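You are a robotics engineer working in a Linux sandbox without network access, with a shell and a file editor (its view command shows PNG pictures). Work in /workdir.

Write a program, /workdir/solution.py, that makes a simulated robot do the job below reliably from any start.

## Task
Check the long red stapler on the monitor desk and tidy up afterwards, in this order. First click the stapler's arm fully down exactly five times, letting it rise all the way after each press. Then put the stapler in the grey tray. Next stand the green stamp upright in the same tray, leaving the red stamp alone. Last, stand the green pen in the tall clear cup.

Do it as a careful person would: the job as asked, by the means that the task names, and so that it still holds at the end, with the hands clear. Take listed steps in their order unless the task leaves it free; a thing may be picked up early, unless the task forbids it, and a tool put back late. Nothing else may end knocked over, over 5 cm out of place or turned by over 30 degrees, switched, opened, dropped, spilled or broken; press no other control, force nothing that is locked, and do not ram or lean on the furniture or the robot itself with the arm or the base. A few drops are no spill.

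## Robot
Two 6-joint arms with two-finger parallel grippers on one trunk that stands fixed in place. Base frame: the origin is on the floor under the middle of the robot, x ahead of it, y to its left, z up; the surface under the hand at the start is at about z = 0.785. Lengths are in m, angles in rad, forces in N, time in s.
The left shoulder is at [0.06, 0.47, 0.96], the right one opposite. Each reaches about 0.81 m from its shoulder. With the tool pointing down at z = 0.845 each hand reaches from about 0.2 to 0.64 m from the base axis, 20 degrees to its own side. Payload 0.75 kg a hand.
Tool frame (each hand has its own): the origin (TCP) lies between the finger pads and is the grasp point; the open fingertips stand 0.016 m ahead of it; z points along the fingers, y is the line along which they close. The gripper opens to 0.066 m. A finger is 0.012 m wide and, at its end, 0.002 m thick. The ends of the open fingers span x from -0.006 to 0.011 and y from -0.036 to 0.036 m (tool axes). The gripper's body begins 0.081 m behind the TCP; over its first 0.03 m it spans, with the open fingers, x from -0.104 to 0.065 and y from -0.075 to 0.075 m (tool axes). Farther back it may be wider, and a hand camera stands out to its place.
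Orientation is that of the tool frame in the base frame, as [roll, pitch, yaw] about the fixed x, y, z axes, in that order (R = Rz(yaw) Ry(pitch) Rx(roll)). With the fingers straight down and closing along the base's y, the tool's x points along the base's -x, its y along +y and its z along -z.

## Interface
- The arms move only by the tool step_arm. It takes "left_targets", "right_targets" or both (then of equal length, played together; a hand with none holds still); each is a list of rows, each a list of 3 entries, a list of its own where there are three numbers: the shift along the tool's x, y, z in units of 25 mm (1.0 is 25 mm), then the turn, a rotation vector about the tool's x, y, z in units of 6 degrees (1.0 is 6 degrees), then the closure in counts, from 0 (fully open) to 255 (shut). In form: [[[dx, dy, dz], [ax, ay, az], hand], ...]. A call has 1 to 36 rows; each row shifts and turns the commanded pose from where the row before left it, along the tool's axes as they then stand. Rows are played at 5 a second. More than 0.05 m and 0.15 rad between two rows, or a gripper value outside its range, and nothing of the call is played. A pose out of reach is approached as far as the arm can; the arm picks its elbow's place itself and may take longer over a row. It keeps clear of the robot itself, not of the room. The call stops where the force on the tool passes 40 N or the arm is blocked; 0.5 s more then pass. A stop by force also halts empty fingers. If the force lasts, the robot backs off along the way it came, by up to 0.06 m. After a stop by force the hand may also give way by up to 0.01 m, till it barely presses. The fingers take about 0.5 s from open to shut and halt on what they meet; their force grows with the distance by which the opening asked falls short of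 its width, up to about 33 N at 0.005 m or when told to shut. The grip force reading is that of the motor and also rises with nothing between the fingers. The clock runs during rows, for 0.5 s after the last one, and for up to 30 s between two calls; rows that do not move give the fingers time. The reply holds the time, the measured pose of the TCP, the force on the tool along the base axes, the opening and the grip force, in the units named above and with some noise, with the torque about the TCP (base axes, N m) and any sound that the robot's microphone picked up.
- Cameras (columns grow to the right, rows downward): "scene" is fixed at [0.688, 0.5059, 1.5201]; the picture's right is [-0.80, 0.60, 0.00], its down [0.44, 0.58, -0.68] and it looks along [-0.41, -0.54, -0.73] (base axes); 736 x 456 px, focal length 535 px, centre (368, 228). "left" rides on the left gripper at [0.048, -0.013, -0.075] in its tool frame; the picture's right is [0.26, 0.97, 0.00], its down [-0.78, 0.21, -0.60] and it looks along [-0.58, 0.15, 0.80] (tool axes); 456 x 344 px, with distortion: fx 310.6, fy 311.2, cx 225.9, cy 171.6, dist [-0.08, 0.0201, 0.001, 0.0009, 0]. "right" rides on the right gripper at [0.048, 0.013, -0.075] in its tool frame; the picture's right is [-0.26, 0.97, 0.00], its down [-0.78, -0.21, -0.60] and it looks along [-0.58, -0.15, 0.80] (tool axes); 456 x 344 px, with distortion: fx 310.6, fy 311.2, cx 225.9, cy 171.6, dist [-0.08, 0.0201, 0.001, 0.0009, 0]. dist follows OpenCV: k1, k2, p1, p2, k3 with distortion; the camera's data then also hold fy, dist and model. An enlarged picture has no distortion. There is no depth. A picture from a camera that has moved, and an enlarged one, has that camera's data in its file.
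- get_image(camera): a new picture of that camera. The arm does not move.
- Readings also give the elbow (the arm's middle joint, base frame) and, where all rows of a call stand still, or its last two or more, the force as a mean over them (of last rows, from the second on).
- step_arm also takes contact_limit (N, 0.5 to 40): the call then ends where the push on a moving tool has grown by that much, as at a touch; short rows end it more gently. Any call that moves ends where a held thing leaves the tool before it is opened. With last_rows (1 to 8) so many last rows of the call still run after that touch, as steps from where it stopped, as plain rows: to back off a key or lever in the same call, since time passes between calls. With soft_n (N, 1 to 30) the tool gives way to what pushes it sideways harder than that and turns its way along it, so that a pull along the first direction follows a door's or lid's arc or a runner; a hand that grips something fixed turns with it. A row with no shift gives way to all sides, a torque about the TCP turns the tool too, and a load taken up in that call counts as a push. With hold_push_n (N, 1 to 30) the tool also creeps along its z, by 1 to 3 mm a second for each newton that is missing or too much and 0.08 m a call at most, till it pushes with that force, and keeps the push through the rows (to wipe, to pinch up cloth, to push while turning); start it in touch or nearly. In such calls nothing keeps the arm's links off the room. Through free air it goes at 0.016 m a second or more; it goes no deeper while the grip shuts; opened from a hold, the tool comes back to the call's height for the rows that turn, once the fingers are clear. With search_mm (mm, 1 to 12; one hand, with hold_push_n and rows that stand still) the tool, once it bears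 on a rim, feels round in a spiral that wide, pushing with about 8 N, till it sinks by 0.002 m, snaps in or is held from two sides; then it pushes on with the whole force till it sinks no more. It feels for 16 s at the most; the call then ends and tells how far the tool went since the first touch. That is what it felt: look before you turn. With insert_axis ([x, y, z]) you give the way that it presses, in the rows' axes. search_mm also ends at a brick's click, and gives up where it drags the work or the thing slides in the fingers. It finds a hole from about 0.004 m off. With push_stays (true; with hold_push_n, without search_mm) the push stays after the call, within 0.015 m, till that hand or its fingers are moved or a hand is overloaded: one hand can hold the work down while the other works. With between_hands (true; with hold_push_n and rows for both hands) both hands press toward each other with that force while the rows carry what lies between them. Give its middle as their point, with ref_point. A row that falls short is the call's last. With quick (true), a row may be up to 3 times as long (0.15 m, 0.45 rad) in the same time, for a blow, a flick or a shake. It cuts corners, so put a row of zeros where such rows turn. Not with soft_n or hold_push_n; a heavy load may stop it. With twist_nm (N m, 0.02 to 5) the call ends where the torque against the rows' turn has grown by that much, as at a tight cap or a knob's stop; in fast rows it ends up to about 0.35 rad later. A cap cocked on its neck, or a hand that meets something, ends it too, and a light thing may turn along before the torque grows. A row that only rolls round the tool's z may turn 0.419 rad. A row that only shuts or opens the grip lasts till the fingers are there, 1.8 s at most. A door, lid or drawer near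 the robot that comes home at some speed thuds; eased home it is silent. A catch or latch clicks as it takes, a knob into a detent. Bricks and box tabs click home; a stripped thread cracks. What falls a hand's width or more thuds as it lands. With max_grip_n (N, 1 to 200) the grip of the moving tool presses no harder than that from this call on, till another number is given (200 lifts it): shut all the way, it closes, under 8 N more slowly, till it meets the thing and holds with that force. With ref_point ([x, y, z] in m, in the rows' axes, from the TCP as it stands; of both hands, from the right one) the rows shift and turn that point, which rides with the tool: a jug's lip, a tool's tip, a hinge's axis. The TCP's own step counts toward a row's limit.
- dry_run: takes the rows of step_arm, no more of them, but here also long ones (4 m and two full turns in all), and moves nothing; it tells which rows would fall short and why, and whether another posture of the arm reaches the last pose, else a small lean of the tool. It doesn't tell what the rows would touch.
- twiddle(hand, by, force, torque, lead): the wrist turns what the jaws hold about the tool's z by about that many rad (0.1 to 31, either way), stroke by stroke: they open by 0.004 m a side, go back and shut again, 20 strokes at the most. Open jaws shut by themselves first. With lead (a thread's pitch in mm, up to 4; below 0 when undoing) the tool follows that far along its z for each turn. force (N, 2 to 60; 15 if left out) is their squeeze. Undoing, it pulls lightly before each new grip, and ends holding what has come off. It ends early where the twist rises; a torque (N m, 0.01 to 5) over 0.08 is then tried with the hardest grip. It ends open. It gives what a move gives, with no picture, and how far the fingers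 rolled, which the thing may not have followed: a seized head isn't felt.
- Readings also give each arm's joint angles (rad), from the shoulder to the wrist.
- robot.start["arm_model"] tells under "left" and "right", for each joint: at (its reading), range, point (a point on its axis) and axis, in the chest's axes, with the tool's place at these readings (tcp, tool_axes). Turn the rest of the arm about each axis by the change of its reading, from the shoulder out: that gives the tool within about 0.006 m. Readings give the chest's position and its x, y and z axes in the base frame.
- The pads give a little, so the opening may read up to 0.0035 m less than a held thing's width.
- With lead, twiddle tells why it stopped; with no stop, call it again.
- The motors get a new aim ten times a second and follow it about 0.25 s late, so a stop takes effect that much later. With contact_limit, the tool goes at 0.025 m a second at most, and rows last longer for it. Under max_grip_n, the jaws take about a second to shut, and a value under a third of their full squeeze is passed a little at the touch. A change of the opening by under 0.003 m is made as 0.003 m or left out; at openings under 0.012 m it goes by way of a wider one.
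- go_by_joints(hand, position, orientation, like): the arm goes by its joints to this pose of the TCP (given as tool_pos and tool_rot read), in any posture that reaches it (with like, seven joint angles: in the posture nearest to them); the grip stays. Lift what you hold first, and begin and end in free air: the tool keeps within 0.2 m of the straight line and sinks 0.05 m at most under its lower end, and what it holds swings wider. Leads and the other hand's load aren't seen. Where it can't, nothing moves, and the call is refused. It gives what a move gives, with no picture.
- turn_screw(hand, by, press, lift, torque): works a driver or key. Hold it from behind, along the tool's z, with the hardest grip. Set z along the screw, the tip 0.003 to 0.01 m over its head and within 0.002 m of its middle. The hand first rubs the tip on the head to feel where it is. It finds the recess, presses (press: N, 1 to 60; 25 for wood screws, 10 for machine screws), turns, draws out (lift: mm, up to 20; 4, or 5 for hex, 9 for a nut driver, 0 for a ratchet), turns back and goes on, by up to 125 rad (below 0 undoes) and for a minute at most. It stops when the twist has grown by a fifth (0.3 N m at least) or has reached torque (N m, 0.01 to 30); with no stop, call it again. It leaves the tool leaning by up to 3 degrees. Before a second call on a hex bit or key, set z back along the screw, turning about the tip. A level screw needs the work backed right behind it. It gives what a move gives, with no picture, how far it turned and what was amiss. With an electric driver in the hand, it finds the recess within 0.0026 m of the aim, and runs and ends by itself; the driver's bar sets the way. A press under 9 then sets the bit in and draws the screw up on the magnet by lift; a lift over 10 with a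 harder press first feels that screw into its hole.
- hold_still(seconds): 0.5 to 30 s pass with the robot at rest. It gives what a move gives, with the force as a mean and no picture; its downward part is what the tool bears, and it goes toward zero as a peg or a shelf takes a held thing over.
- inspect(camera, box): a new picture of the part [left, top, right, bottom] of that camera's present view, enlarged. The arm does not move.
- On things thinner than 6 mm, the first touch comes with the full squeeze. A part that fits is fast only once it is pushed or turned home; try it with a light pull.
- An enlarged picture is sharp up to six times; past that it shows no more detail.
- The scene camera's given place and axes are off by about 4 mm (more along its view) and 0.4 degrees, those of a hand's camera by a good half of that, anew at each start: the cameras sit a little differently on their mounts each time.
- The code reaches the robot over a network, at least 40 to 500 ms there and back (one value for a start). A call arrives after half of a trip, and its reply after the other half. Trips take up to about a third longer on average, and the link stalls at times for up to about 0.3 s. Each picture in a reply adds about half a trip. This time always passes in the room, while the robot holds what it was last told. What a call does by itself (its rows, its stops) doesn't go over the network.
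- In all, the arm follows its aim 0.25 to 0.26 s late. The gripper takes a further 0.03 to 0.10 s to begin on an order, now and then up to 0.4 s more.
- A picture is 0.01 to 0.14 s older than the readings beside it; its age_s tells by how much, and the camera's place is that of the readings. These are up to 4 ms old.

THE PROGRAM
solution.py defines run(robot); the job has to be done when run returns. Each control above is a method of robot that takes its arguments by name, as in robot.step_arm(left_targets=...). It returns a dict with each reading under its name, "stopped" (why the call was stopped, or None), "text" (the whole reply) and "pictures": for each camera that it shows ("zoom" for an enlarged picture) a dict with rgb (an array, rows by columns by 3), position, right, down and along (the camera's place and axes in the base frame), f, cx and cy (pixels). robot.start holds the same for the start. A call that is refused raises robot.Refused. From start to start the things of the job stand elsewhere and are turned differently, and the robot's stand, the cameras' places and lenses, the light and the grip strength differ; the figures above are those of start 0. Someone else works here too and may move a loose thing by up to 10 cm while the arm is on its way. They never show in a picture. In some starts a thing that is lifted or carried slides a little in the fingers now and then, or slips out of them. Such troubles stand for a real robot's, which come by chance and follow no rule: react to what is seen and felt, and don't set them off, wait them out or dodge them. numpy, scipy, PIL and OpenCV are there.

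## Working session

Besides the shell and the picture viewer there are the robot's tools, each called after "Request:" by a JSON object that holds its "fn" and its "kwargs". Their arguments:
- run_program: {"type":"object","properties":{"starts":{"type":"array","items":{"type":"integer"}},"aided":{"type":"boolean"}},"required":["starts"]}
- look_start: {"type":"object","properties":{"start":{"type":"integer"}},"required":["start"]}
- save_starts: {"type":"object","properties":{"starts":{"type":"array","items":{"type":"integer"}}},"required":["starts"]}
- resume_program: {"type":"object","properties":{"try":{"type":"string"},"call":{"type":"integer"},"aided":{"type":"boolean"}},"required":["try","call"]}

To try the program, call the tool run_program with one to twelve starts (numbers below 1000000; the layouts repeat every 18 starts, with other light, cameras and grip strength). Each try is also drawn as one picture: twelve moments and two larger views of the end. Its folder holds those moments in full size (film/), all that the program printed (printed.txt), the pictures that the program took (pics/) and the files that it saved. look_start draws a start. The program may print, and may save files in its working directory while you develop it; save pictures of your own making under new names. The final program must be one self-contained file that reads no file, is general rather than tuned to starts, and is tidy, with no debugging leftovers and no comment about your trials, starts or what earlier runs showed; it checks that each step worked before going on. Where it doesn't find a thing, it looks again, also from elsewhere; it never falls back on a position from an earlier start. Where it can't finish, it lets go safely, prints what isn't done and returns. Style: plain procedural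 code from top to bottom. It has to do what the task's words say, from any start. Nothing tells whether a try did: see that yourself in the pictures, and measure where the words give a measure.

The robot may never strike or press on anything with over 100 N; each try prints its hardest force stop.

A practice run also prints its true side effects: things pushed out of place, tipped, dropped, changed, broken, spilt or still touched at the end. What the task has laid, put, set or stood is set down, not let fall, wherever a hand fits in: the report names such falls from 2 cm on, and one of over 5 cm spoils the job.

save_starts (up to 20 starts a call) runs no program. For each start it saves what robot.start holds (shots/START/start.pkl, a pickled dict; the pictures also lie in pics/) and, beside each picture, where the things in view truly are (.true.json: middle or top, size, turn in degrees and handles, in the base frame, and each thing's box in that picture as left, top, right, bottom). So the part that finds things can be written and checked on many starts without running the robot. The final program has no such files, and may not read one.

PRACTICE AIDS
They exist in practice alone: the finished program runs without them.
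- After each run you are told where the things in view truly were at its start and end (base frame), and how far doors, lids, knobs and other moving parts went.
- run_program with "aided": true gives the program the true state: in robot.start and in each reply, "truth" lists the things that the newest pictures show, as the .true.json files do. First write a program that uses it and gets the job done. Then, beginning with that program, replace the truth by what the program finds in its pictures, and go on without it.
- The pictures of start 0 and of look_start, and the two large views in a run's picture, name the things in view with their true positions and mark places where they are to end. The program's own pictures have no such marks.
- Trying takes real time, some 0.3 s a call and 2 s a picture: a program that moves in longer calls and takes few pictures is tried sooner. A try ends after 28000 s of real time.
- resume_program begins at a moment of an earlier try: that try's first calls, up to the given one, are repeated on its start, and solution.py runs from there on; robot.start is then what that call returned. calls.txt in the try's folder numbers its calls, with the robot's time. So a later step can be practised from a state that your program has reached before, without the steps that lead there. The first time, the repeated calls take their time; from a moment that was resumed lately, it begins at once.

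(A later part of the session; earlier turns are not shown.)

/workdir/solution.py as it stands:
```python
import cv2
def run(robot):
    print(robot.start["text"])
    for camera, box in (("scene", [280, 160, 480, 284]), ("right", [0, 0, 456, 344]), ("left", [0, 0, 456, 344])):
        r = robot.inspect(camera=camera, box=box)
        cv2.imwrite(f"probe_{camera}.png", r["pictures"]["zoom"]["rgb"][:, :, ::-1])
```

View /tmp/s133.png

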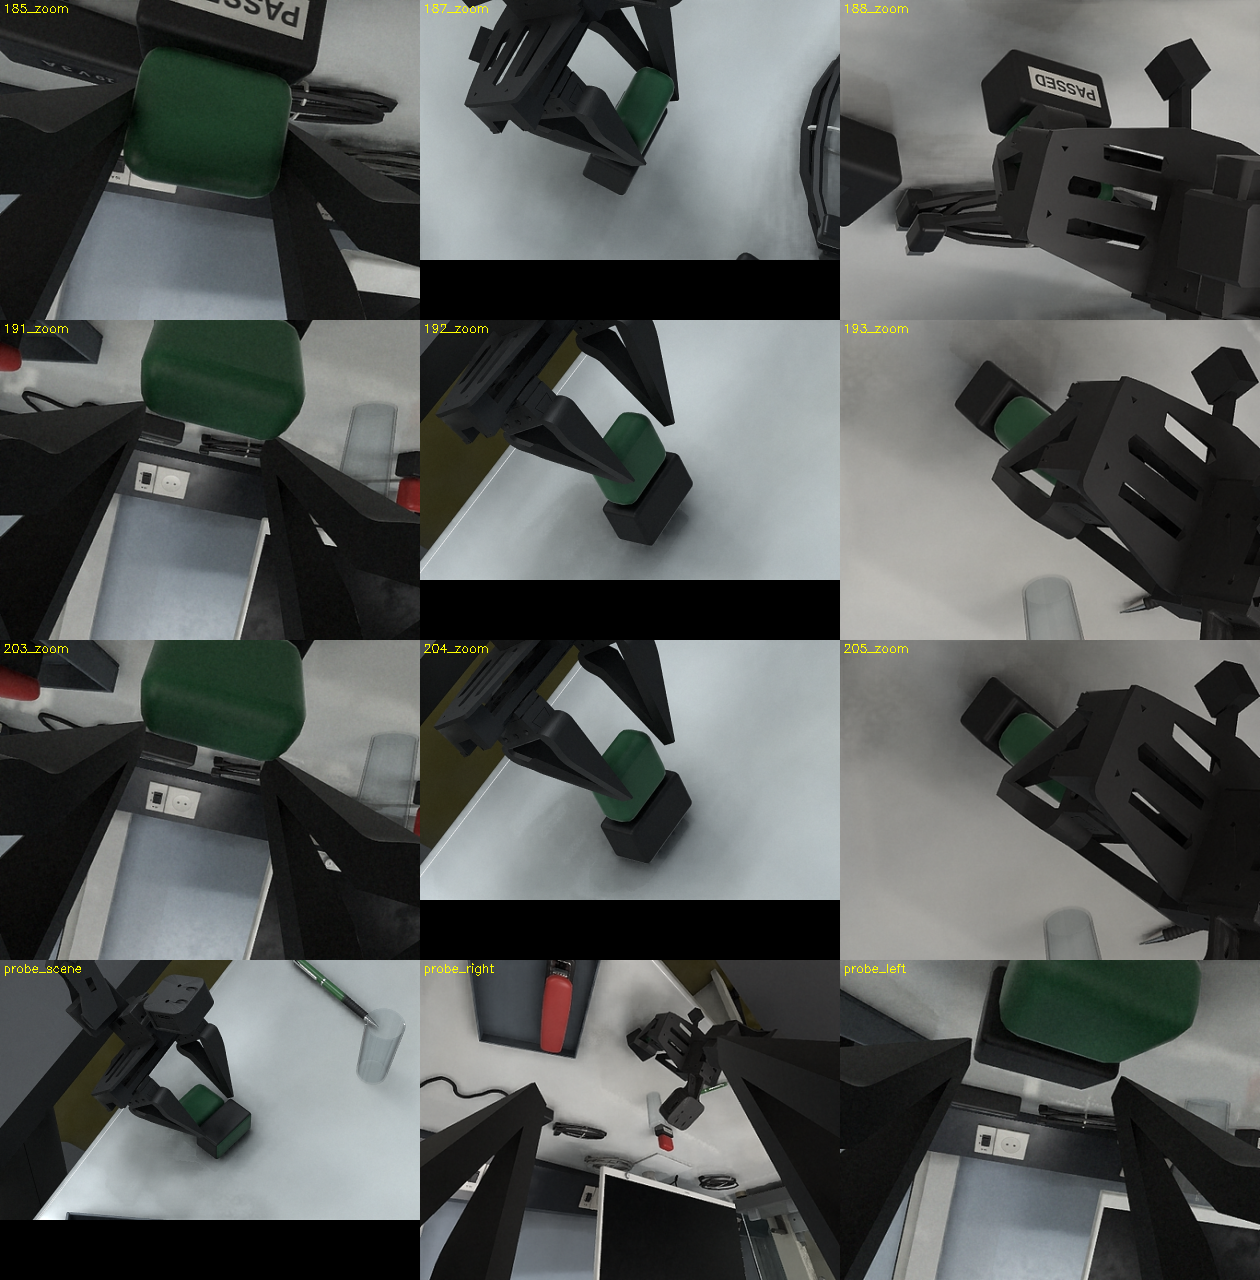

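```bash
cd /workdir && cp dev/solution_023.py solution.py && cat src/2_vision.py
```

```text
# ---------------------------------------------------------------- pictures

PICTURE_SIZE = {"scene": (736, 456), "left": (456, 344), "right": (456, 344)}
SAMPLES = 64
BARE = {"pen": 0.8}    # the share of the outline that clip and button leave free


def look_maps(rgb):
    """How red, green, slate grey, dark or dimmed each pixel is, balanced on the white desk."""
    image = rgb.astype(np.float32) + 1
    grey = image.mean(2)
    pale = (np.ptp(image, axis=2) < 0.35 * grey) & (image.max(2) < 245)
    pale = pale if pale.sum() > 100 else grey > 0
    white = np.median(image[pale & (grey >= np.percentile(grey[pale], 65))], axis=0)
    red, green, blue = cv2.split(cv2.GaussianBlur(image / white, (0, 0), 0.7))
    light = (red + green + blue) / 3
    return {"red": np.maximum(red - np.maximum(green, blue), 0) / 0.5,
            "green": np.maximum(green - np.maximum(red, blue), 0) / 0.2,
            "slate": cv2.GaussianBlur(np.clip((blue - red) / (light + 0.1), -0.05, 0.2), (0, 0), 1) / 0.15,
            "dark": -np.sqrt(np.minimum(light, 1.2)) / 0.45,
            "clear": -np.log(light) / 0.2, "light": light}


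def view_of(camera, picture):
    """A picture with its camera's data and a mask of what the arms hide."""
    pose = pose_of(picture["position"])
    axes = np.c_[picture["right"], picture["down"], picture["along"]]
    pose[:3, :3] = Rotation.from_matrix(axes).as_matrix()
    view = {"camera": camera, "given": pose, "f": picture["f"], "rgb": picture["rgb"],
            "centre": np.array([picture["cx"], picture["cy"]]), "maps": look_maps(picture["rgb"])}
    if camera in SIDE:
        view["joints"] = solve_joints(camera, read_tool(camera))
        view["mount"] = np.linalg.inv(read_tool(camera)) @ pose
    eye = camera_pose(view, now["mean"])
    blocks = [pair for hand in SIDE for pair in arm_blocks(hand)[slice(2, 8) if hand == camera else slice(None)]]
    hidden = np.zeros(view["rgb"].shape[:2], np.uint8)
    for base, corners in blocks:
        pixels, depth = project(view, eye, placed(base, skin(corners, 0.02)))
        if (depth > 0.004).sum() > 2:
            hull = cv2.convexHull(np.clip(pixels[depth > 0.004], -3e4, 3e4).astype(np.int32))
            cv2.fillConvexPoly(hidden, hull, 1)
    view["hidden"] = cv2.dilate(hidden, np.ones((5, 5)))
    return view


def take_view(camera, point=None, span=0.2):
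    """A new picture: the whole view, or a part some `span` high around a point, if that is in view."""
    size = np.array(PICTURE_SIZE[camera])
    box = np.r_[0, 0, size]
    if point is not None:
        whole = now["whole"][camera]
        if camera in SIDE:
            whole = dict(whole, joints=solve_joints(camera, read_tool(camera)))
        pixels, depth = project(whole, camera_pose(whole, now["mean"]), point[None])
        half = size / 2 * np.clip(span * whole["f"] / max(depth[0], 0.02) / size[1], 1 / 6, 1)
        if (np.abs(pixels[0] - size / 2) > size / 2 + half / 4).any():
            return None
        centre = np.clip(pixels[0], half, size - half)
        box = np.r_[centre - half, centre + half]
    reply = now["robot"].inspect(camera=camera, box=[int(round(edge)) for edge in box])
    return view_of(camera, reply["pictures"]["zoom"])


def camera_pose(view, mean):
    camera = view["camera"]
    if camera == "scene":
        return nudged(view["given"], mean[SLOT["scene"]])
    tool = link_poses(camera, view["joints"] + joint_error(camera, mean))[2]
    return shifted(tool, mean[SLOT[camera, "base"]]) @ nudged(view["mount"], mean[SLOT[camera, "mount"]])


def camera_slopes(view, mean):
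    """How the camera shifts and turns with each entry of the filter."""
    camera, pose = view["camera"], camera_pose(view, mean)
    slopes = np.zeros((6, len(mean)))
    for key in ["scene"] if camera == "scene" else [(camera, key) for key in CAMERA_DOUBT]:
        for i in range(SLOT[key].start, SLOT[key].stop):
            slopes[:, i] = twist_between(pose, camera_pose(view, mean + 1e-5 * np.eye(len(mean))[i])) / 1e-5
    return slopes


def project(view, eye, points):
    local = (points - eye[:3, 3]) @ eye[:3, :3]
    return local[:, :2] / np.maximum(local[:, 2:], 1e-4) * view["f"] + view["centre"], local[:, 2]


def sample(image, pixels, outside=None):
    """An image read at a 2-D array of pixels; beyond its border it is `outside` or runs on."""
    pixels = np.clip(pixels, -3e4, 3e4).astype(np.float32)
    if outside is None:
        return cv2.remap(image, pixels, None, cv2.INTER_LINEAR, borderMode=cv2.BORDER_REPLICATE)
    return cv2.remap(image, pixels, None, cv2.INTER_NEAREST, borderValue=outside)


# ---------------------------------------------------------------- outlines

def outline(view, eye, points):
    """Samples along a convex part's outline, as dense at its ends as along its sides."""
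    pixels, depth = project(view, eye, points)
    size = view["hidden"].shape[::-1]
    if depth.min() < 0.015 or (pixels.max(0) < 0).any() or (pixels.min(0) > size).any():
        return None
    first = cv2.convexHull(pixels.astype(np.float32), returnPoints=False)[:, 0]
    second = np.roll(first, -1)
    run = pixels[second] - pixels[first]
    normals = np.c_[run[:, 1], -run[:, 0]] / length(run)[:, None]
    bend = np.arccos(np.clip((normals * np.roll(normals, 1, 0)).sum(1), -1, 1))
    lead = length(run) / (length(run) + np.roll(length(run), 1))
    share = length(run) / length(run).sum() + (bend * lead + np.roll(bend * (1 - lead), -1)) / (3 * np.pi)
    marks = np.interp((np.arange(SAMPLES) + 0.5) / SAMPLES, np.r_[0, np.cumsum(share)] / share.sum(),
                      np.arange(len(first) + 1))
    edge, part = marks.astype(int), (marks % 1)[:, None]
    spots = points[first[edge]] * (1 - part) + points[second[edge]] * part
    pixel, far = project(view, eye, spots)
    flat = np.c_[normals[edge], -(normals[edge] * (pixel - view["centre"])).sum(1) / view["f"]]
    return {"spots": spots, "pixels": pixel, "normals": normals[edge], "scale": view["f"] / far.mean(),
            "pull": view["f"] / far[:, None] * flat @ eye[:3, :3].T,
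            "polygon": pixels[first].round().astype(np.int32)}


def contrast(view, look, line, shifts, gap, hidden):
    """Per shift in pixels and sample: how clearly the part shows inside its outline and not outside."""
    pixels = line["pixels"] + shifts[:, None]
    inner, outer = pixels - gap * line["normals"], pixels + gap * line["normals"]
    step = sample(view["maps"][look], inner) - sample(view["maps"][look], outer)
    if look == "clear":
        step = np.where(step > 3, -0.4, step)
    usable = (sample(hidden, inner, 1) | sample(hidden, outer, 1)) == 0
    return np.clip(step / 0.4, -1, 1) * usable


def find_edges(view, look, line, reach, hidden):
    """Per sample: the way to the best edge along the normal, and whether it shows or could show."""
    offsets = np.arange(-reach - 1.5, reach + 1.51, 0.5)
    pixels = line["pixels"][:, None] + line["normals"][:, None] * offsets[:, None]
    blocked = sample(hidden, pixels, 1) > 0
    profile = sample(view["maps"][look], pixels)
    steps = (profile[:, :-6] - profile[:, 6:]) * ~(blocked[:, :-6] | blocked[:, 6:])
    steps = 2 * steps if look == "clear" else steps
    ways, rows = offsets[3:-3], np.arange(len(steps))
    best = np.argmax(np.minimum(steps, 0.6) * (1 - 0.5 * (ways / (reach + 1)) ** 2) + 0.05 * steps, 1)
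    peak = np.maximum(steps - 0.5 * steps[rows, best, None], 0) * (np.abs(ways - ways[best, None]) <= 2)
    miss = (peak * ways).sum(1) / (peak.sum(1) + 1e-9) + 0.4
    visible = ~blocked[:, np.abs(offsets) <= 3].any(1)
    if look in ("dark", "clear"):
        visible &= sample(view["maps"]["light"], pixels)[:, offsets > 0].max(1) > 0.42
    return miss, visible & (steps[rows, best] > 0.15), visible


def outlines(view, eye, poses):
    """The parts in view, nearest first, each with a mask of what lies in front of it."""
    cover = view["hidden"].copy()
    order = sorted(poses, key=lambda name: length(poses[name][:3, 3] - eye[:3, 3]) + (name == "tray"))
    for name in order:
        seam = outline(view, eye, placed(poses[name], PEN_SEAM)) if name == "pen" else None
        if seam:
            cv2.fillConvexPoly(cover, seam["polygon"], 1)
        # Seen nearly end-on, the pen's barrel shows dark rather than green.
        sight = poses[name][:3, 3] - eye[:3, 3]
        end_on = name == "pen" and abs(sight @ poses[name][:3, 0]) > 0.8 * length(sight)
        for index, (look, points) in enumerate(PARTS[name]):
            line = outline(view, eye, placed(poses[name], points))
            if line is not None:
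                yield name, index, "dark" if end_on else look, line, cover
                if look != "clear":
                    cv2.fillConvexPoly(cover, line["polygon"], 1)


def grid_of(radius, count):
    steps = np.linspace(-radius, radius, count)
    return np.stack(np.meshgrid(steps, steps), -1).reshape(-1, 2)


# ---------------------------------------------------------------- fitting

def robust_step(rows, misses, spreads, weights, prior, offset):
    """A least-squares step that discounts outliers; also gives its information matrix."""
    step = np.zeros(len(prior))
    for _ in range(5):
        weight = weights / (spreads ** 2 + (misses - rows @ step) ** 2)
        information = prior + rows.T @ (rows * weight[:, None])
        step = np.linalg.solve(information, rows.T @ (weight * misses) - prior @ offset)
    return step, information


def fit(view, names):
    """Fit the filter to the named things' outlines, without keeping the result.

    Gives the change of the filter, its information matrix, and for each thing how much of its
    outline could be seen and how much of that was met.
    """
    prior = information = np.linalg.inv(now["cov"])
    change = np.zeros(len(prior))
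    slopes = camera_slopes(view, now["mean"])
    for sweep in range(8):
        poses = {name: nudged(pose, change[SLOT[name]]) for name, pose in where.items()}
        eye = camera_pose(view, now["mean"] + change)
        found, grades = [], {name: {"seen": 0, "met": 0, "hits": 0, "misses": 0} for name in names}
        for name, index, look, line, cover in outlines(view, eye, poses):
            if name not in names:
                continue
            pull, spots, scale = line["pull"], line["spots"], line["scale"]
            rows = -np.c_[pull, np.cross(spots - eye[:3, 3], pull)] @ slopes
            rows[:, SLOT[name]] = np.c_[pull, np.cross(spots - poses[name][:3, 3], pull)]
            doubt = min(np.sqrt(((rows @ now["cov"]) * rows).sum(1).max()), 0.02 * scale, 25)
            tolerance = max(1.3, (2.0 if name == "tray" else 1.2) * MM * scale)
            reach = max(2.5 * doubt * 0.55 ** sweep, 2 * tolerance)
            miss, shows, visible = find_edges(view, look, line, round(reach), cover)
            if sweep == 0 and reach > 8:
                shifts = grid_of(reach, 25)
                score = contrast(view, look, line, shifts, reach / 12 + 1, cover).mean(1)
                miss = line["normals"] @ shifts[np.argmax(score - 0.1 * (length(shifts) / reach) ** 2)]
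                shows, reach = np.full(SAMPLES, index == 0 and score.max() > 0.25), reach / 2
            weight = np.full(SAMPLES, 0.08 if name == "tray" or index else 0.2)
            found.append((rows[shows], miss[shows], np.full(shows.sum(), reach / 4), weight[shows]))
            stands_out = contrast(view, look, line, np.zeros((1, 2)), tolerance + 0.7, cover)[0] > 0.25
            met = (shows & stands_out & (np.abs(miss) < tolerance)).mean()
            grades[name]["hits"] += met
            grades[name]["misses"] += visible.mean() - met
            if index == 0 and visible.any():
                grades[name].update(seen=visible.mean(), met=met / visible.mean() / BARE.get(name, 1))
            elif visible.mean() > 0.4:
                # A second part that is plainly there, or plainly not, weighs in with the first.
                grade, share = grades[name], met / visible.mean()
                agrees = share > 0.7 if grade["met"] > 0.6 else share < 0.12
                grade["seen"] += 0.3 * (agrees and grade["seen"] > 0)
                grade["met"] /= 1 + (share < 0.12)
        if found:
            step, information = robust_step(*map(np.concatenate, zip(*found)), prior, change)
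            change = change + step
    return change, information, grades


def verdict(name, grade):
    """True where a thing is seen in its place, False where it is seen not to be, else None."""
    if grade["seen"] < (0.5 if name == "cup" else 0.25 if grade["met"] > 0.9 else 0.4):
        return None
    return True if grade["met"] >= 0.65 else False if grade["met"] < 0.45 else None


def measure(view):
    """Update the filter with the things that fit a picture; gives each thing's grade."""
    for name in where:
        loosen(name, RESTING * [0.015, 0.015, 0, 0, 0, 0.02])
    names, grades = list(where), {}
    while names:
        change, information, latest = fit(view, names)
        grades.update(latest)
        wrong = [name for name in names if grades[name]["seen"] > 0 and grades[name]["met"] < 0.6]
        if not wrong:
            now["cov"] = np.linalg.inv(information)
            for name in where:
                where[name] = nudged(where[name], change[SLOT[name]])
            now["mean"][:SLOT["stapler"].start] += change[:SLOT["stapler"].start]
            break
        names.remove(min(wrong, key=lambda name: grades[name]["met"]))
    return grades


def pinched(name, grip):
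    """Whether a thing at this place in the hand would still lie between the pads."""
    pad = placed(np.linalg.inv(grip), PAD[None])
    return min(gap_to(corners, pad)[0] for corners in BLOCKS[name]) < 6 * MM


def likely_slides(name, views):
    """Grips into which a held thing may have slid and turned, those that stand out most first."""
    hand = holder(name)
    slides = itertools.product(range(-24, 25, 8), range(-8, 25, 8), range(-80, 81, 8))
    grips = [pose_of(PAD + [x * MM, 0, z * MM], y=turn * DEG) @ shifted(arms[hand]["grip"], -PAD)
             for x, z, turn in slides]
    grips = np.array([grip for grip in grips if pinched(name, grip)])
    scores = np.zeros(len(grips))
    for view in views:
        eye = camera_pose(view, now["mean"])
        for index, pose in enumerate(true_tool(hand) @ grips):
            for _, _, look, line, cover in outlines(view, eye, {name: pose}):
                scores[index] += contrast(view, look, line, np.zeros((1, 2)), 4 * MM * line["scale"], cover).mean()
    return grips[np.argsort(-scores)]


def fit_grip(name, grip, views):
    """Refine a grip on the pictures.

    Gives it with how well it is met in those that show enough of the thing, and a score for all.
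    """
    hand = holder(name)
    for _ in range(2):
        believe(name, true_tool(hand) @ grip, IN_HAND, true_tool(hand))
        grades = [measure(view)[name] for view in views]
        start, grip = grip, np.linalg.inv(true_tool(hand)) @ where[name]
        if length(twist_between(start, grip)[3:]) < 4 * DEG:
            break
    if not pinched(name, grip):
        return grip, [0], -1
    met = [grade["met"] for grade in grades if grade["seen"] >= 0.25]
    return grip, met or [0], sum(grade["hits"] - grade["misses"] / 4 for grade in grades)


def measure_grip(name, views):
    """Find how a held thing sits between the fingers; the old grip is kept unless a picture shows better."""
    hand = holder(name)
    grip, met, score = fit_grip(name, arms[hand]["grip"], views)
    if min(met) < 0.6:
        score += 0.15
        for start in likely_slides(name, views)[:8]:
            other, other_met, other_score = fit_grip(name, start, views)
            if max(other_met) > 0.8 and other_score > score:
                grip, met, score = other, other_met, other_score
    if max(met) >= 0.6:
        arms[hand]["grip"] = grip
    believe(name, true_tool(hand) @ arms[hand]["grip"], IN_HAND, true_tool(hand))


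def measure_fingers(view):
    """Find how the hand's camera sits on its mount from the open fingers in its picture."""
    hand, slot = view["camera"], SLOT[view["camera"], "mount"]
    prior, mount = np.diag(1 / np.square(CAMERA_DOUBT["mount"])), np.zeros(6)
    nothing = np.zeros_like(view["hidden"])
    for reach in (30, 20, 12, 8, 5, 3, 3):
        eye, found = nudged(view["mount"], mount), []
        for finger in both_fingers(FINGER_END, OPEN):
            line = outline(view, eye, finger)
            miss, shows, _ = find_edges(view, "dark", line, reach, nothing)
            shows &= line["spots"][:, 2] > -0.012
            rows = -np.c_[line["pull"], np.cross(line["spots"] - eye[:3, 3], line["pull"])]
            found.append((rows[shows], miss[shows], np.full(shows.sum(), reach / 3), np.full(shows.sum(), 0.2)))
        rows, misses, spreads, weights = map(np.concatenate, zip(*found))
        step, information = robust_step(rows, misses, spreads, weights, prior, mount)
        mount += step
    if (np.abs(misses) < 1.2).sum() >= max(24, 0.8 * len(misses)):
        now["mean"][slot] = mount
        now["cov"][slot, slot] = np.linalg.inv(information) + 0.04 * np.linalg.inv(prior)


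# ---------------------------------------------------------------- searching a picture

def resting_poses(name, fallen):
    """How a thing can lie at the desk's origin: as usual and, if asked, fallen over."""
    poses = [pose_of([0, 0, 5 * MM * (name == "pen")])]
    if fallen and name == "stapler":
        poses += [pose_of([0, side * 0.03, 0.019], x=side * 90 * DEG) for side in (1, -1)]
    if fallen and name == "green stamp":
        poses += [pose_of([0.035, 0, 0.014], x=90 * DEG, z=-90 * DEG), pose_of([0.035, 0, 0.027], y=-90 * DEG)]
    return poses


def poses_in_cup():
    """How the pen can stand in the cup, leaning on its rim."""
    foot = where["cup"] @ pose_of([0, 0, CUP_FLOOR])
    return [foot @ pose_of(y=11 * DEG, z=turn * DEG) @ pose_of([0, 0, 0.071], y=end * DEG)
            for end in (90, -90) for turn in range(0, 360, 90)]


def candidates(view, name, fallen=False):
    """Poses anywhere on the desk at which a thing stands out in a picture, best first."""
    eye = camera_pose(view, now["mean"])
    cover = view["hidden"].copy()
    for other, _, _, line, _ in outlines(view, eye, where):
        if other not in (name, "tray", "cup") or (other, name) == ("tray", "cup"):
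            cv2.fillConvexPoly(cover, line["polygon"], 1)
    look, points = PARTS[name][0]
    turns = {"cup": [0], "tray": range(0, 180, 6)}.get(name, range(0, 360, 10))
    offsets = grid_of(0.025, {"cup": 21, "tray": 9}.get(name, 13))
    least = {"dark": -1.8, "clear": -9}.get(look, 0.3)
    marked = ((view["maps"][look] > least) & (cover == 0)).astype(np.uint8)
    distance = cv2.distanceTransform(1 - marked, cv2.DIST_L2, 3)
    cells = itertools.product(np.arange(0.18, 0.76, 0.05), np.arange(-0.4, 0.45, 0.05))
    found = []
    for cell, rest in itertools.product(cells, resting_poses(name, fallen)):
        centre = placed(pose_of([*cell, DESK]) @ rest, points).mean(0)
        pixels, depth = project(view, eye, centre + np.c_[np.r_[[[0, 0]], offsets], np.zeros(len(offsets) + 1)])
        scale = view["f"] / depth[0]
        if depth[0] < 0.05 or sample(distance, pixels[None, 1:], 1e6).min() > 0.012 * scale:
            continue
        for turn in turns:
            pose = pose_of([*cell, DESK], z=turn * DEG) @ rest
            score = np.zeros(len(offsets))
            for index, (part_look, part) in enumerate(PARTS[name]):
                line = outline(view, eye, placed(pose, part))
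                if line is None or (index and score.max() < 0.25):
                    break
                gap = max(1.5, (5 if name == "tray" else 3) * MM * scale)
                score += contrast(view, part_look, line, pixels[1:] - pixels[0], gap, cover).mean(1) / (1 + index)
            if score.max() > 0.2:
                pose = shifted(pose, np.r_[offsets[score.argmax()], 0])
                found.append((score.max(), shifted(pose, UP * (floor_under(name, pose[:3, 3]) - DESK))))
    distinct = []
    for _, pose in sorted(found, key=lambda pair: -pair[0])[:300]:
        apart = [twist_between(pose, other) for other in distinct]
        if all(length(twist[:3]) > 0.025 or length(twist[3:]) > 35 * DEG for twist in apart):
            distinct.append(pose)
    return distinct[:6]


def adopt(name, poses, doubt, view):
    """Fit a thing from each of these poses and keep the best fit, if the picture bears it out."""
    before, cov, tried = where.get(name), now["cov"].copy(), []
    for pose in poses:
        believe(name, pose, doubt)
        change, _, grades = fit(view, [name])
        tried.append((grades[name], nudged(pose, change[SLOT[name]])))
    grade, pose = max(tried, key=lambda pair: pair[0]["hits"] - pair[0]["misses"])
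    if grade["seen"] >= 0.4 and verdict(name, grade):
        believe(name, pose, doubt)
        if verdict(name, measure(view)[name]):
            return True
    else:
        now["cov"] = cov
    del where[name]
    if before is not None:
        where[name] = before
    return False


def close_view(camera, name, pose):
    points = np.concatenate([placed(pose, corners) for corners in BLOCKS[name]])
    return take_view(camera, points.mean(0), length(np.ptp(points, axis=0)) + 0.06)


def search(view, name, fallen=False):
    """Look for a thing all over a picture, and check the likely places in enlarged pictures."""
    poses = poses_in_cup() if fallen and name == "pen" and "cup" in where else candidates(view, name, fallen)
    for _ in range(2):
        near = [pose for pose in poses if length(pose[:3, 3] - poses[0][:3, 3]) < 0.06]
        poses = [pose for pose in poses if length(pose[:3, 3] - poses[0][:3, 3]) >= 0.06]
        close = close_view(view["camera"], name, near[0]) if near else None
        if close and any(adopt(name, near, doubt, close) for doubt in [RESTING, ASKEW][:1 + fallen]):
            return True
    return False
```

```bash
cd /workdir && cat src/1_geometry.py
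```

```text
"""Click the stapler five times, put it and the green stamp in the tray, stand the pen in the cup.

Simple solids are fitted to the outlines in the pictures. One Kalman filter holds the poses of the
things together with the errors of the cameras and of the arms' joints, so every look also
calibrates the robot. Grasps and routes are chosen by search, and each step is checked by sight or
by the readings before the next one begins.
"""
import itertools

import cv2
import numpy as np
from scipy.spatial import ConvexHull
from scipy.spatial.transform import Rotation

MM = 0.001
DEG = np.pi / 180
DESK = 0.785
UP = np.array([0.0, 0.0, 1.0])


# ---------------------------------------------------------------- geometry

def pose_of(position=(0, 0, 0), x=0.0, y=0.0, z=0.0):
    """A 4 x 4 pose from a position and turns about the fixed x, y and z axes."""
    pose = np.eye(4)
    pose[:3, :3] = Rotation.from_euler("xyz", [x, y, z]).as_matrix()
    pose[:3, 3] = position
    return pose


def placed(pose, points):
    """Points given in the axes of one or many poses, in the outer axes."""
    return points @ np.swapaxes(pose[..., :3, :3], -1, -2) + pose[..., None, :3, 3]


def shifted(pose, shift):
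    moved = np.array(pose)
    moved[..., :3, 3] += shift
    return moved


def nudged(pose, twist):
    """A pose shifted and turned about its own origin, along the outer axes."""
    moved = shifted(pose, twist[:3])
    moved[:3, :3] = Rotation.from_rotvec(twist[3:]).as_matrix() @ pose[:3, :3]
    return moved


def twist_between(a, b):
    turn = Rotation.from_matrix(b[:3, :3] @ a[:3, :3].T).as_rotvec()
    return np.r_[b[:3, 3] - a[:3, 3], turn]


def length(vectors):
    return np.linalg.norm(vectors, axis=-1)


def gap_to(corners, points):
    """How far points lie outside a box; negative inside it."""
    low, high = corners.min(0), corners.max(0)
    beyond = np.abs(points - (low + high) / 2) - (high - low) / 2
    return length(np.maximum(beyond, 0)) + np.minimum(beyond.max(-1), 0)


def block(x, y, z, far_x=None, far_y=None):
    """The corners of a box given in mm, which may taper to another rectangle at its second z."""
    ends = zip(z, (x, far_x or x), (y, far_y or y))
    return np.array([(a, b, c) for c, xs, ys in ends for a in xs for b in ys]) * MM


def walls(x, y, thickness, height):
    """The four walls of an open box with these half sizes, in mm."""
    return ([block((-x, x), (side * y, side * (y - thickness)), (0, height)) for side in (1, -1)]
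            + [block((side * x, side * (x - thickness)), (-y, y), (0, height)) for side in (1, -1)])


def skin(corners, spacing):
    """Points spread over the faces of a block."""
    counts = [int(length(corners[7] - corners[7 - k]) / spacing) + 2 for k in (4, 2, 1)]
    grid = np.array(list(itertools.product(*[np.linspace(0, 1, n) for n in counts])))
    grid = grid[((grid == 0) | (grid == 1)).any(1)]
    ends = np.array(list(itertools.product((0, 1), repeat=3)))
    return np.where(ends, grid[:, None], 1 - grid[:, None]).prod(2) @ corners


def rounded(balls, both_ends=False):
    """The hull of balls (x, y, z, radius in mm), mirrored in y and, if asked, in x."""
    balls = np.array(balls) * MM
    balls = np.r_[balls, balls * [1, -1, 1, 1]]
    if both_ends:
        balls = np.r_[balls, balls * [-1, 1, 1, 1]]
    height = np.linspace(-0.99, 0.99, 120)
    angle, radius = 2.39996 * np.arange(120), np.sqrt(1 - height ** 2)
    sphere = np.c_[radius * np.cos(angle), radius * np.sin(angle), height]
    points = (balls[:, None, :3] + balls[:, None, 3:] * sphere).reshape(-1, 3)
    return points[ConvexHull(points).vertices]


def turned(*rings):
    """The hull of rings (height, radius in mm) around the z axis."""
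    angles = np.arange(32) * np.pi / 16
    return np.array([(r * np.cos(a), r * np.sin(a), z) for z, r in rings for a in angles]) * MM


# ---------------------------------------------------------------- the things and the room

# Each thing is a list of convex parts, named by their look; the first part identifies it.
# The stapler's nose and the pen's tip point along +x.
STAMP_HANDLE = rounded([[15.8, 3.9, 61.7, 8], [15.8, 3.9, 37.5, 8]], True)
STAMP_FOOT = rounded([[23.9, 11, 2.8, 3], [23.9, 11, 26.5, 3]], True)
PARTS = {
    "stapler": [("red", rounded([[-62.8, 7.5, 34.5, 9.7], [-21.1, 10.4, 44.8, 7.7],
                                 [16.8, 8.4, 48.8, 10.1], [45.1, 8.8, 50.3, 8.7],
                                 [58.4, 6.8, 50.6, 9.2], [60.8, 2.3, 49.7, 8.1]])),
                ("dark", rounded([[69.5, 9, 5, 5.3], [64.2, 13.7, 4.5, 5.3]], True))],
    "green stamp": [("green", STAMP_HANDLE), ("dark", STAMP_FOOT)],
    "red stamp": [("red", STAMP_HANDLE), ("dark", STAMP_FOOT)],
    "pen": [("green", turned((-62, 3), (-58, 4.8), (19, 4.8))[:, ::-1]),
            ("dark", turned((20, 5), (53, 4.6))[:, ::-1])],
    "tray": [("slate", block((-100, 100), (-80, 80), (0, 22)))],
    "cup": [("clear", turned((0, 16), (85, 19.5)))],
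}
PEN_SEAM = turned((14, 6), (23, 6))[:, ::-1]    # where the green fades into the dark grip
FINGER_END = np.array([[-1, 0, 16], [8.8, 0, 16], [-3.5, 2, 16], [8.6, 2, 16],
                       [-16.7, 4, -30], [20.7, 10.4, -30], [17.8, 21.7, -30]]) * MM
PAD = np.array([3, 0, 10]) * MM

# Blocks to keep clear of. Floors count as lying 3 mm lower, since fingertips may touch them.
STAMP_BLOCKS = [block((-27, 27), (-14, 14), (0, 30)), block((-24, 24), (-12, 12), (30, 70))]
BLOCKS = {
    "stapler": [block((-75, 0), (-19, 19), (0, 55)), block((0, 75), (-19, 19), (0, 60))],
    "green stamp": STAMP_BLOCKS,
    "red stamp": STAMP_BLOCKS,
    "pen": [block((-71, 71), (-5, 5), (-5, 5))],
    "tray": walls(100, 80, 6, 22) + [block((-100, 100), (-80, 80), (-10, 0))],
    "cup": walls(19, 19, 3, 85),
}
DESK_TOP = block((100, 1200), (-1200, 1200), (600, 782))
PLATFORM = block((-250, 180), (-620, 620), (750, 834))
TRAY_FLOOR, CUP_FLOOR = 3 * MM, 4 * MM
TRAY_INSIDE = np.array([0.094, 0.074])


# ---------------------------------------------------------------- the arms

SIDE = {"left": 1, "right": -1}
OTHER = {"left": "right", "right": "left"}
UPPER_ARM, FOREARM, HAND, CRANK = 0.3058, 0.3, 0.1997, 0.196
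OPEN = 0.066
# Joint ranges that stay off the stops, the stretched elbow and the straight wrist.
LOWEST = np.array([-2.0, -1.5, 0.48, -2.6, 0.22, -2.95])
HIGHEST = np.array([2.0, 1.17, 2.75, 2.6, 2.13, 2.95])
STRETCHED = 0.88    # with the elbow straighter than this, friction begins to read as a large force
FINGER = [block((-4, 9), (0, 3), (16, -30), (-19, 23), (2, 23)),
          block((-19, 23), (2, 23), (-30, -45), (-27, 30), (0, 33)),
          block((-27, 30), (0, 33), (-45, -81))]
PALM = [block((-28, 32), (-77, 77), (-79, -112)), block((-106, -50), (-24, 24), (-80, -130)),
        block((36, 66), (-24, 24), (-74, -100)), block((-32, 32), (-32, 32), (-112, -235))]
LINK = block((-34, 34), (-34, 34), (-30, 320))


def shoulder(hand):
    return np.array([0.06, 0.47 * SIDE[hand], 0.96])


def link_poses(hand, joints):
    """The poses of upper arm, forearm and tool for one or many sets of six joint angles."""
    q = np.atleast_2d(joints)
    upper = Rotation.from_euler("ZY", np.c_[q[:, 0], q[:, 1] + CRANK])
    fore = Rotation.from_euler("ZY", np.c_[q[:, 0], q[:, 1] + q[:, 2]])
    tool = fore * Rotation.from_euler("ZYZ", q[:, 3:])
    poses = np.tile(np.eye(4), (3, len(q), 1, 1))
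    poses[:, :, :3, :3] = [turn.as_matrix() for turn in (upper, fore, tool)]
    poses[0, :, :3, 3] = shoulder(hand)
    poses[1, :, :3, 3] = poses[0, :, :3, 3] + UPPER_ARM * poses[0, :, :3, 2]
    poses[2, :, :3, 3] = poses[1, :, :3, 3] + FOREARM * poses[1, :, :3, 2] + HAND * poses[2, :, :3, 2]
    return poses if np.ndim(joints) > 1 else poses[:, 0]


def solve_joints(hand, tools):
    """The joint angles for one or many tool poses; the elbow comes out straight where too far."""
    poses = tools.reshape(-1, 4, 4)
    wrist = poses[:, :3, 3] - HAND * poses[:, :3, 2] - shoulder(hand)
    waist = np.arctan2(wrist[:, 1], wrist[:, 0])
    cosine = (length(wrist) ** 2 - UPPER_ARM ** 2 - FOREARM ** 2) / (2 * UPPER_ARM * FOREARM)
    bend = np.arccos(np.clip(cosine, -1, 1))
    lean = np.arctan2(length(wrist[:, :2]), wrist[:, 2]) - np.arctan2(
        FOREARM * np.sin(bend), UPPER_ARM + FOREARM * np.cos(bend))
    fore = Rotation.from_euler("ZY", np.c_[waist, lean + bend]).as_matrix()
    rest = np.swapaxes(fore, 1, 2) @ poses[:, :3, :3]
    joints = np.c_[waist, lean - CRANK, bend + CRANK, np.arctan2(rest[:, 1, 2], rest[:, 0, 2]),
                   np.arccos(np.clip(rest[:, 2, 2], -1, 1)), np.arctan2(rest[:, 2, 1], -rest[:, 2, 0])]
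    return joints.reshape(tools.shape[:-2] + (6,))


def both_fingers(points, width):
    return [(points + [0, width / 2, 0]) * [1, side, 1] for side in (1, -1)]


def hand_blocks(width):
    return [corners for part in FINGER for corners in both_fingers(part, width)] + PALM


# ---------------------------------------------------------------- what the program knows

# The filter's entries with their first uncertainties. The things' own entries are set when found.
CAMERA_DOUBT = {"mount": [2 * MM] * 3 + [0.2 * DEG] * 3, "base": [3 * MM, 3 * MM, 1.5 * MM],
                "zeros": np.array([0.9, 0.35, 0.5, 2.8, 1.6, 2.3]) * DEG,
                "play": np.array([0.08, 0.1, 0.15, 0.2, 0.3, 0.2]) * DEG}
DOUBT = {"scene": [3.5 * MM] * 3 + [0.3 * DEG] * 3,
         **{(hand, key): doubt for hand in SIDE for key, doubt in CAMERA_DOUBT.items()},
         **{name: [1.0] * 6 for name in PARTS}}
SLOT = {key: slice(end - len(DOUBT[key]), end)
        for key, end in zip(DOUBT, np.cumsum([len(doubt) for doubt in DOUBT.values()]))}
RESTING = np.array([15 * MM, 15 * MM, 0.3 * MM, 0.15 * DEG, 0.15 * DEG, 6 * DEG])
IN_HAND = np.array([4 * MM, 1 * MM, 4 * MM, 2 * DEG, 6 * DEG, 3 * DEG])
ASKEW = np.array([12 * MM] * 3 + [12 * DEG] * 3)

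now = {}      # the robot, its last reply, the filter's mean and covariance
where = {}    # the poses of the things that have been found
arms = {}     # for each hand: commanded pose, opening, friction lags and what it holds


def read_tool(hand):
    reply = now["reply"]
    return pose_of(reply[hand + "_tool_pos"], *reply[hand + "_tool_rot"])


def joint_error(hand, mean=None):
    mean = now["mean"] if mean is None else mean
    return mean[SLOT[hand, "zeros"]] + mean[SLOT[hand, "play"]]


def true_joints(hand):
    return solve_joints(hand, read_tool(hand)) + joint_error(hand)


def true_links(hand, joints):
    return shifted(link_poses(hand, joints), now["mean"][SLOT[hand, "base"]])


def true_tool(hand):
    return true_links(hand, true_joints(hand))[2]


def joints_for(hand, tools):
    return solve_joints(hand, shifted(tools, -now["mean"][SLOT[hand, "base"]]))


def opening(hand):
    return now["reply"][hand + "_gripper_width"]


def holder(name):
    return next((hand for hand in SIDE if arms[hand]["holds"] == name), None)


def arm_blocks(hand):
    """An arm as it stands, as (pose, corners) pairs."""
    upper, fore, tool = true_links(hand, true_joints(hand))
    return [(upper, LINK), (fore, LINK)] + [(tool, corners) for corners in hand_blocks(opening(hand))]


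def believe(name, pose, doubt, frame=None):
    """Take a thing to be at this pose, forgetting where it was; the doubt may be about another frame."""
    slot, spread = SLOT[name], np.diag(doubt)
    if frame is not None:
        spread = np.kron(np.eye(2), frame[:3, :3]) @ spread
        spread[:3] += np.cross(spread[3:], pose[:3, 3] - frame[:3, 3], axis=0)
    where[name] = pose
    now["cov"][slot, :] = now["cov"][:, slot] = 0
    now["cov"][slot, slot] = spread @ spread.T


def loosen(key, doubt):
    now["cov"][SLOT[key], SLOT[key]] += np.diag(np.square(doubt))


def within(name, points):
    """Points in a thing's own axes."""
    return placed(np.linalg.inv(where[name]), np.atleast_2d(points))


def middle(name):
    return placed(where[name], PARTS[name][0][1]).mean(0)


def upright(name):
    """Whether a thing's own z axis points roughly up."""
    return where[name][2, 2] > 0.7


def floor_under(name, point):
    in_tray = name != "tray" and "tray" in where and (np.abs(within("tray", point)[0, :2]) < TRAY_INSIDE).all()
    return DESK + TRAY_FLOOR * in_tray
```

```bash
cd /workdir && cat runs/023_start133/pics/191_zoom.json; echo; cat runs/023_start133/pics/000_left.json; echo; cat dev/dbg.py | head -60; ls dev
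```

```text
{"position": [0.2441, -0.0113, 0.8834], "right": [-0.1757, 0.965, -0.1948], "down": [0.049, 0.2061, 0.9773], "along": [0.9832, 0.1622, -0.0835], "f": 292.3, "cx": 226.4, "cy": 173.5, "age_s": 0.115}
{"position": [0.2674, 0.1498, 1.1568], "right": [-0.2554, 0.9668, 0.0113], "down": [0.7794, 0.1989, 0.5942], "along": [0.5722, 0.1606, -0.8042], "f": 310.6, "cx": 225.9, "cy": 171.6, "fy": 311.2, "dist": [-0.08, 0.0201, 0.001, 0.0009, 0], "model": "radial", "age_s": 0.108}
TN={'stapler':'stapler','green stamp':'passed stamp','red stamp':'reject stamp','pen':'pen','tray':'scrap tray','cup':'tall sample cup'}
def true_poses(things):
    out={}
    for n,N in TN.items():
        for t in things:
            if t['name']==N and 'centre' in t: out[n]=pose_of([*t['centre'][:2],DESK+0.005*(n=='pen')],z=(t['yaw']+180*(n=='stapler'))*DEG)
    return out
def draw(view,poses=None,sc=1):
    im=cv2.resize(view['rgb'],None,fx=sc,fy=sc,interpolation=cv2.INTER_CUBIC).copy();eye=camera_pose(view,now['mean'])
    for c in cv2.findContours(cv2.resize(view['hidden'],None,fx=sc,fy=sc),1,1)[0]:cv2.polylines(im,[c],True,(0,120,255),1)
    for n,X in (poses or where).items():
        for k,P in PARTS[n]:
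            px,d=project(view,eye,placed(X,P))
            if d.min()>0.015:cv2.polylines(im,[np.round(((cv2.convexHull(px.astype(np.float32))+.5)*sc-.5)*16).astype(np.int32)],True,(255,255,0),1,cv2.LINE_AA,4)
    return im
def perr(n,T):
    t=twist_between(T,where[n]);a=t[5]/DEG
    if n in('tray','green stamp','red stamp'):a=(np.arctan2(where[n][1,0],where[n][0,0])-np.arctan2(T[1,0],T[0,0]))/DEG;a=(a+90)%180-90
    return '%s %.1f %.1f %.1f|%.0f'%(n,*(t[:3]*1e3),0 if n=='cup' else a)
X.pkl
a.sh
base.py
build.sh
camfit.pkl
camfit2.pkl
dbg.py
e.py
ed.py
exp1.py
exp2.py
exp3.py
exp4.py
first_ok.py
fitshape.py
g104.jpg
g107.jpg
g117.jpg
g130.jpg
g146.jpg
g162.jpg
g190.jpg
g249.jpg
g36.jpg
g37.jpg
g52.jpg
g57.jpg
g69.jpg
g71.jpg
g72.jpg
g82.jpg
g87.jpg
g89.jpg
g92.jpg
lib.py
log.py
p1.txt
p2.py
p2.txt
p3.py
plan.py
s.png
s2.png
scenes0.png
scenes1.png
scenes2.png
sheet.py
snap.py
solution_018.py
solution_023.py
src_015
src_018
src_023
sumlog.py
t1.py
t10.py
t11.py
t12.py
t13.py
t14.py
t15.py
t16.py
t17.py
t18.py
t19.py
t2.py
t20.py
t21.py
t22.py
t23.py
t24.py
t3.py
t30.py
t31.py
t4.py
t40.py
t41.py
t42.py
t43.py
t5.py
t50.py
t51.py
t52.py
t6.py
t60.py
t61.py
t62.py
t63.py
t7.py
t8.py
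t9.py
vis.py
x_com.py
x_drop.py
x_stretch.py
```

Request:
{"fn": "save_starts", "kwargs": {"starts": [133]}}

```text
shots/133: start.pkl, pics/000_scene.true.json, pics/000_right.true.json, pics/000_left.true.json
```

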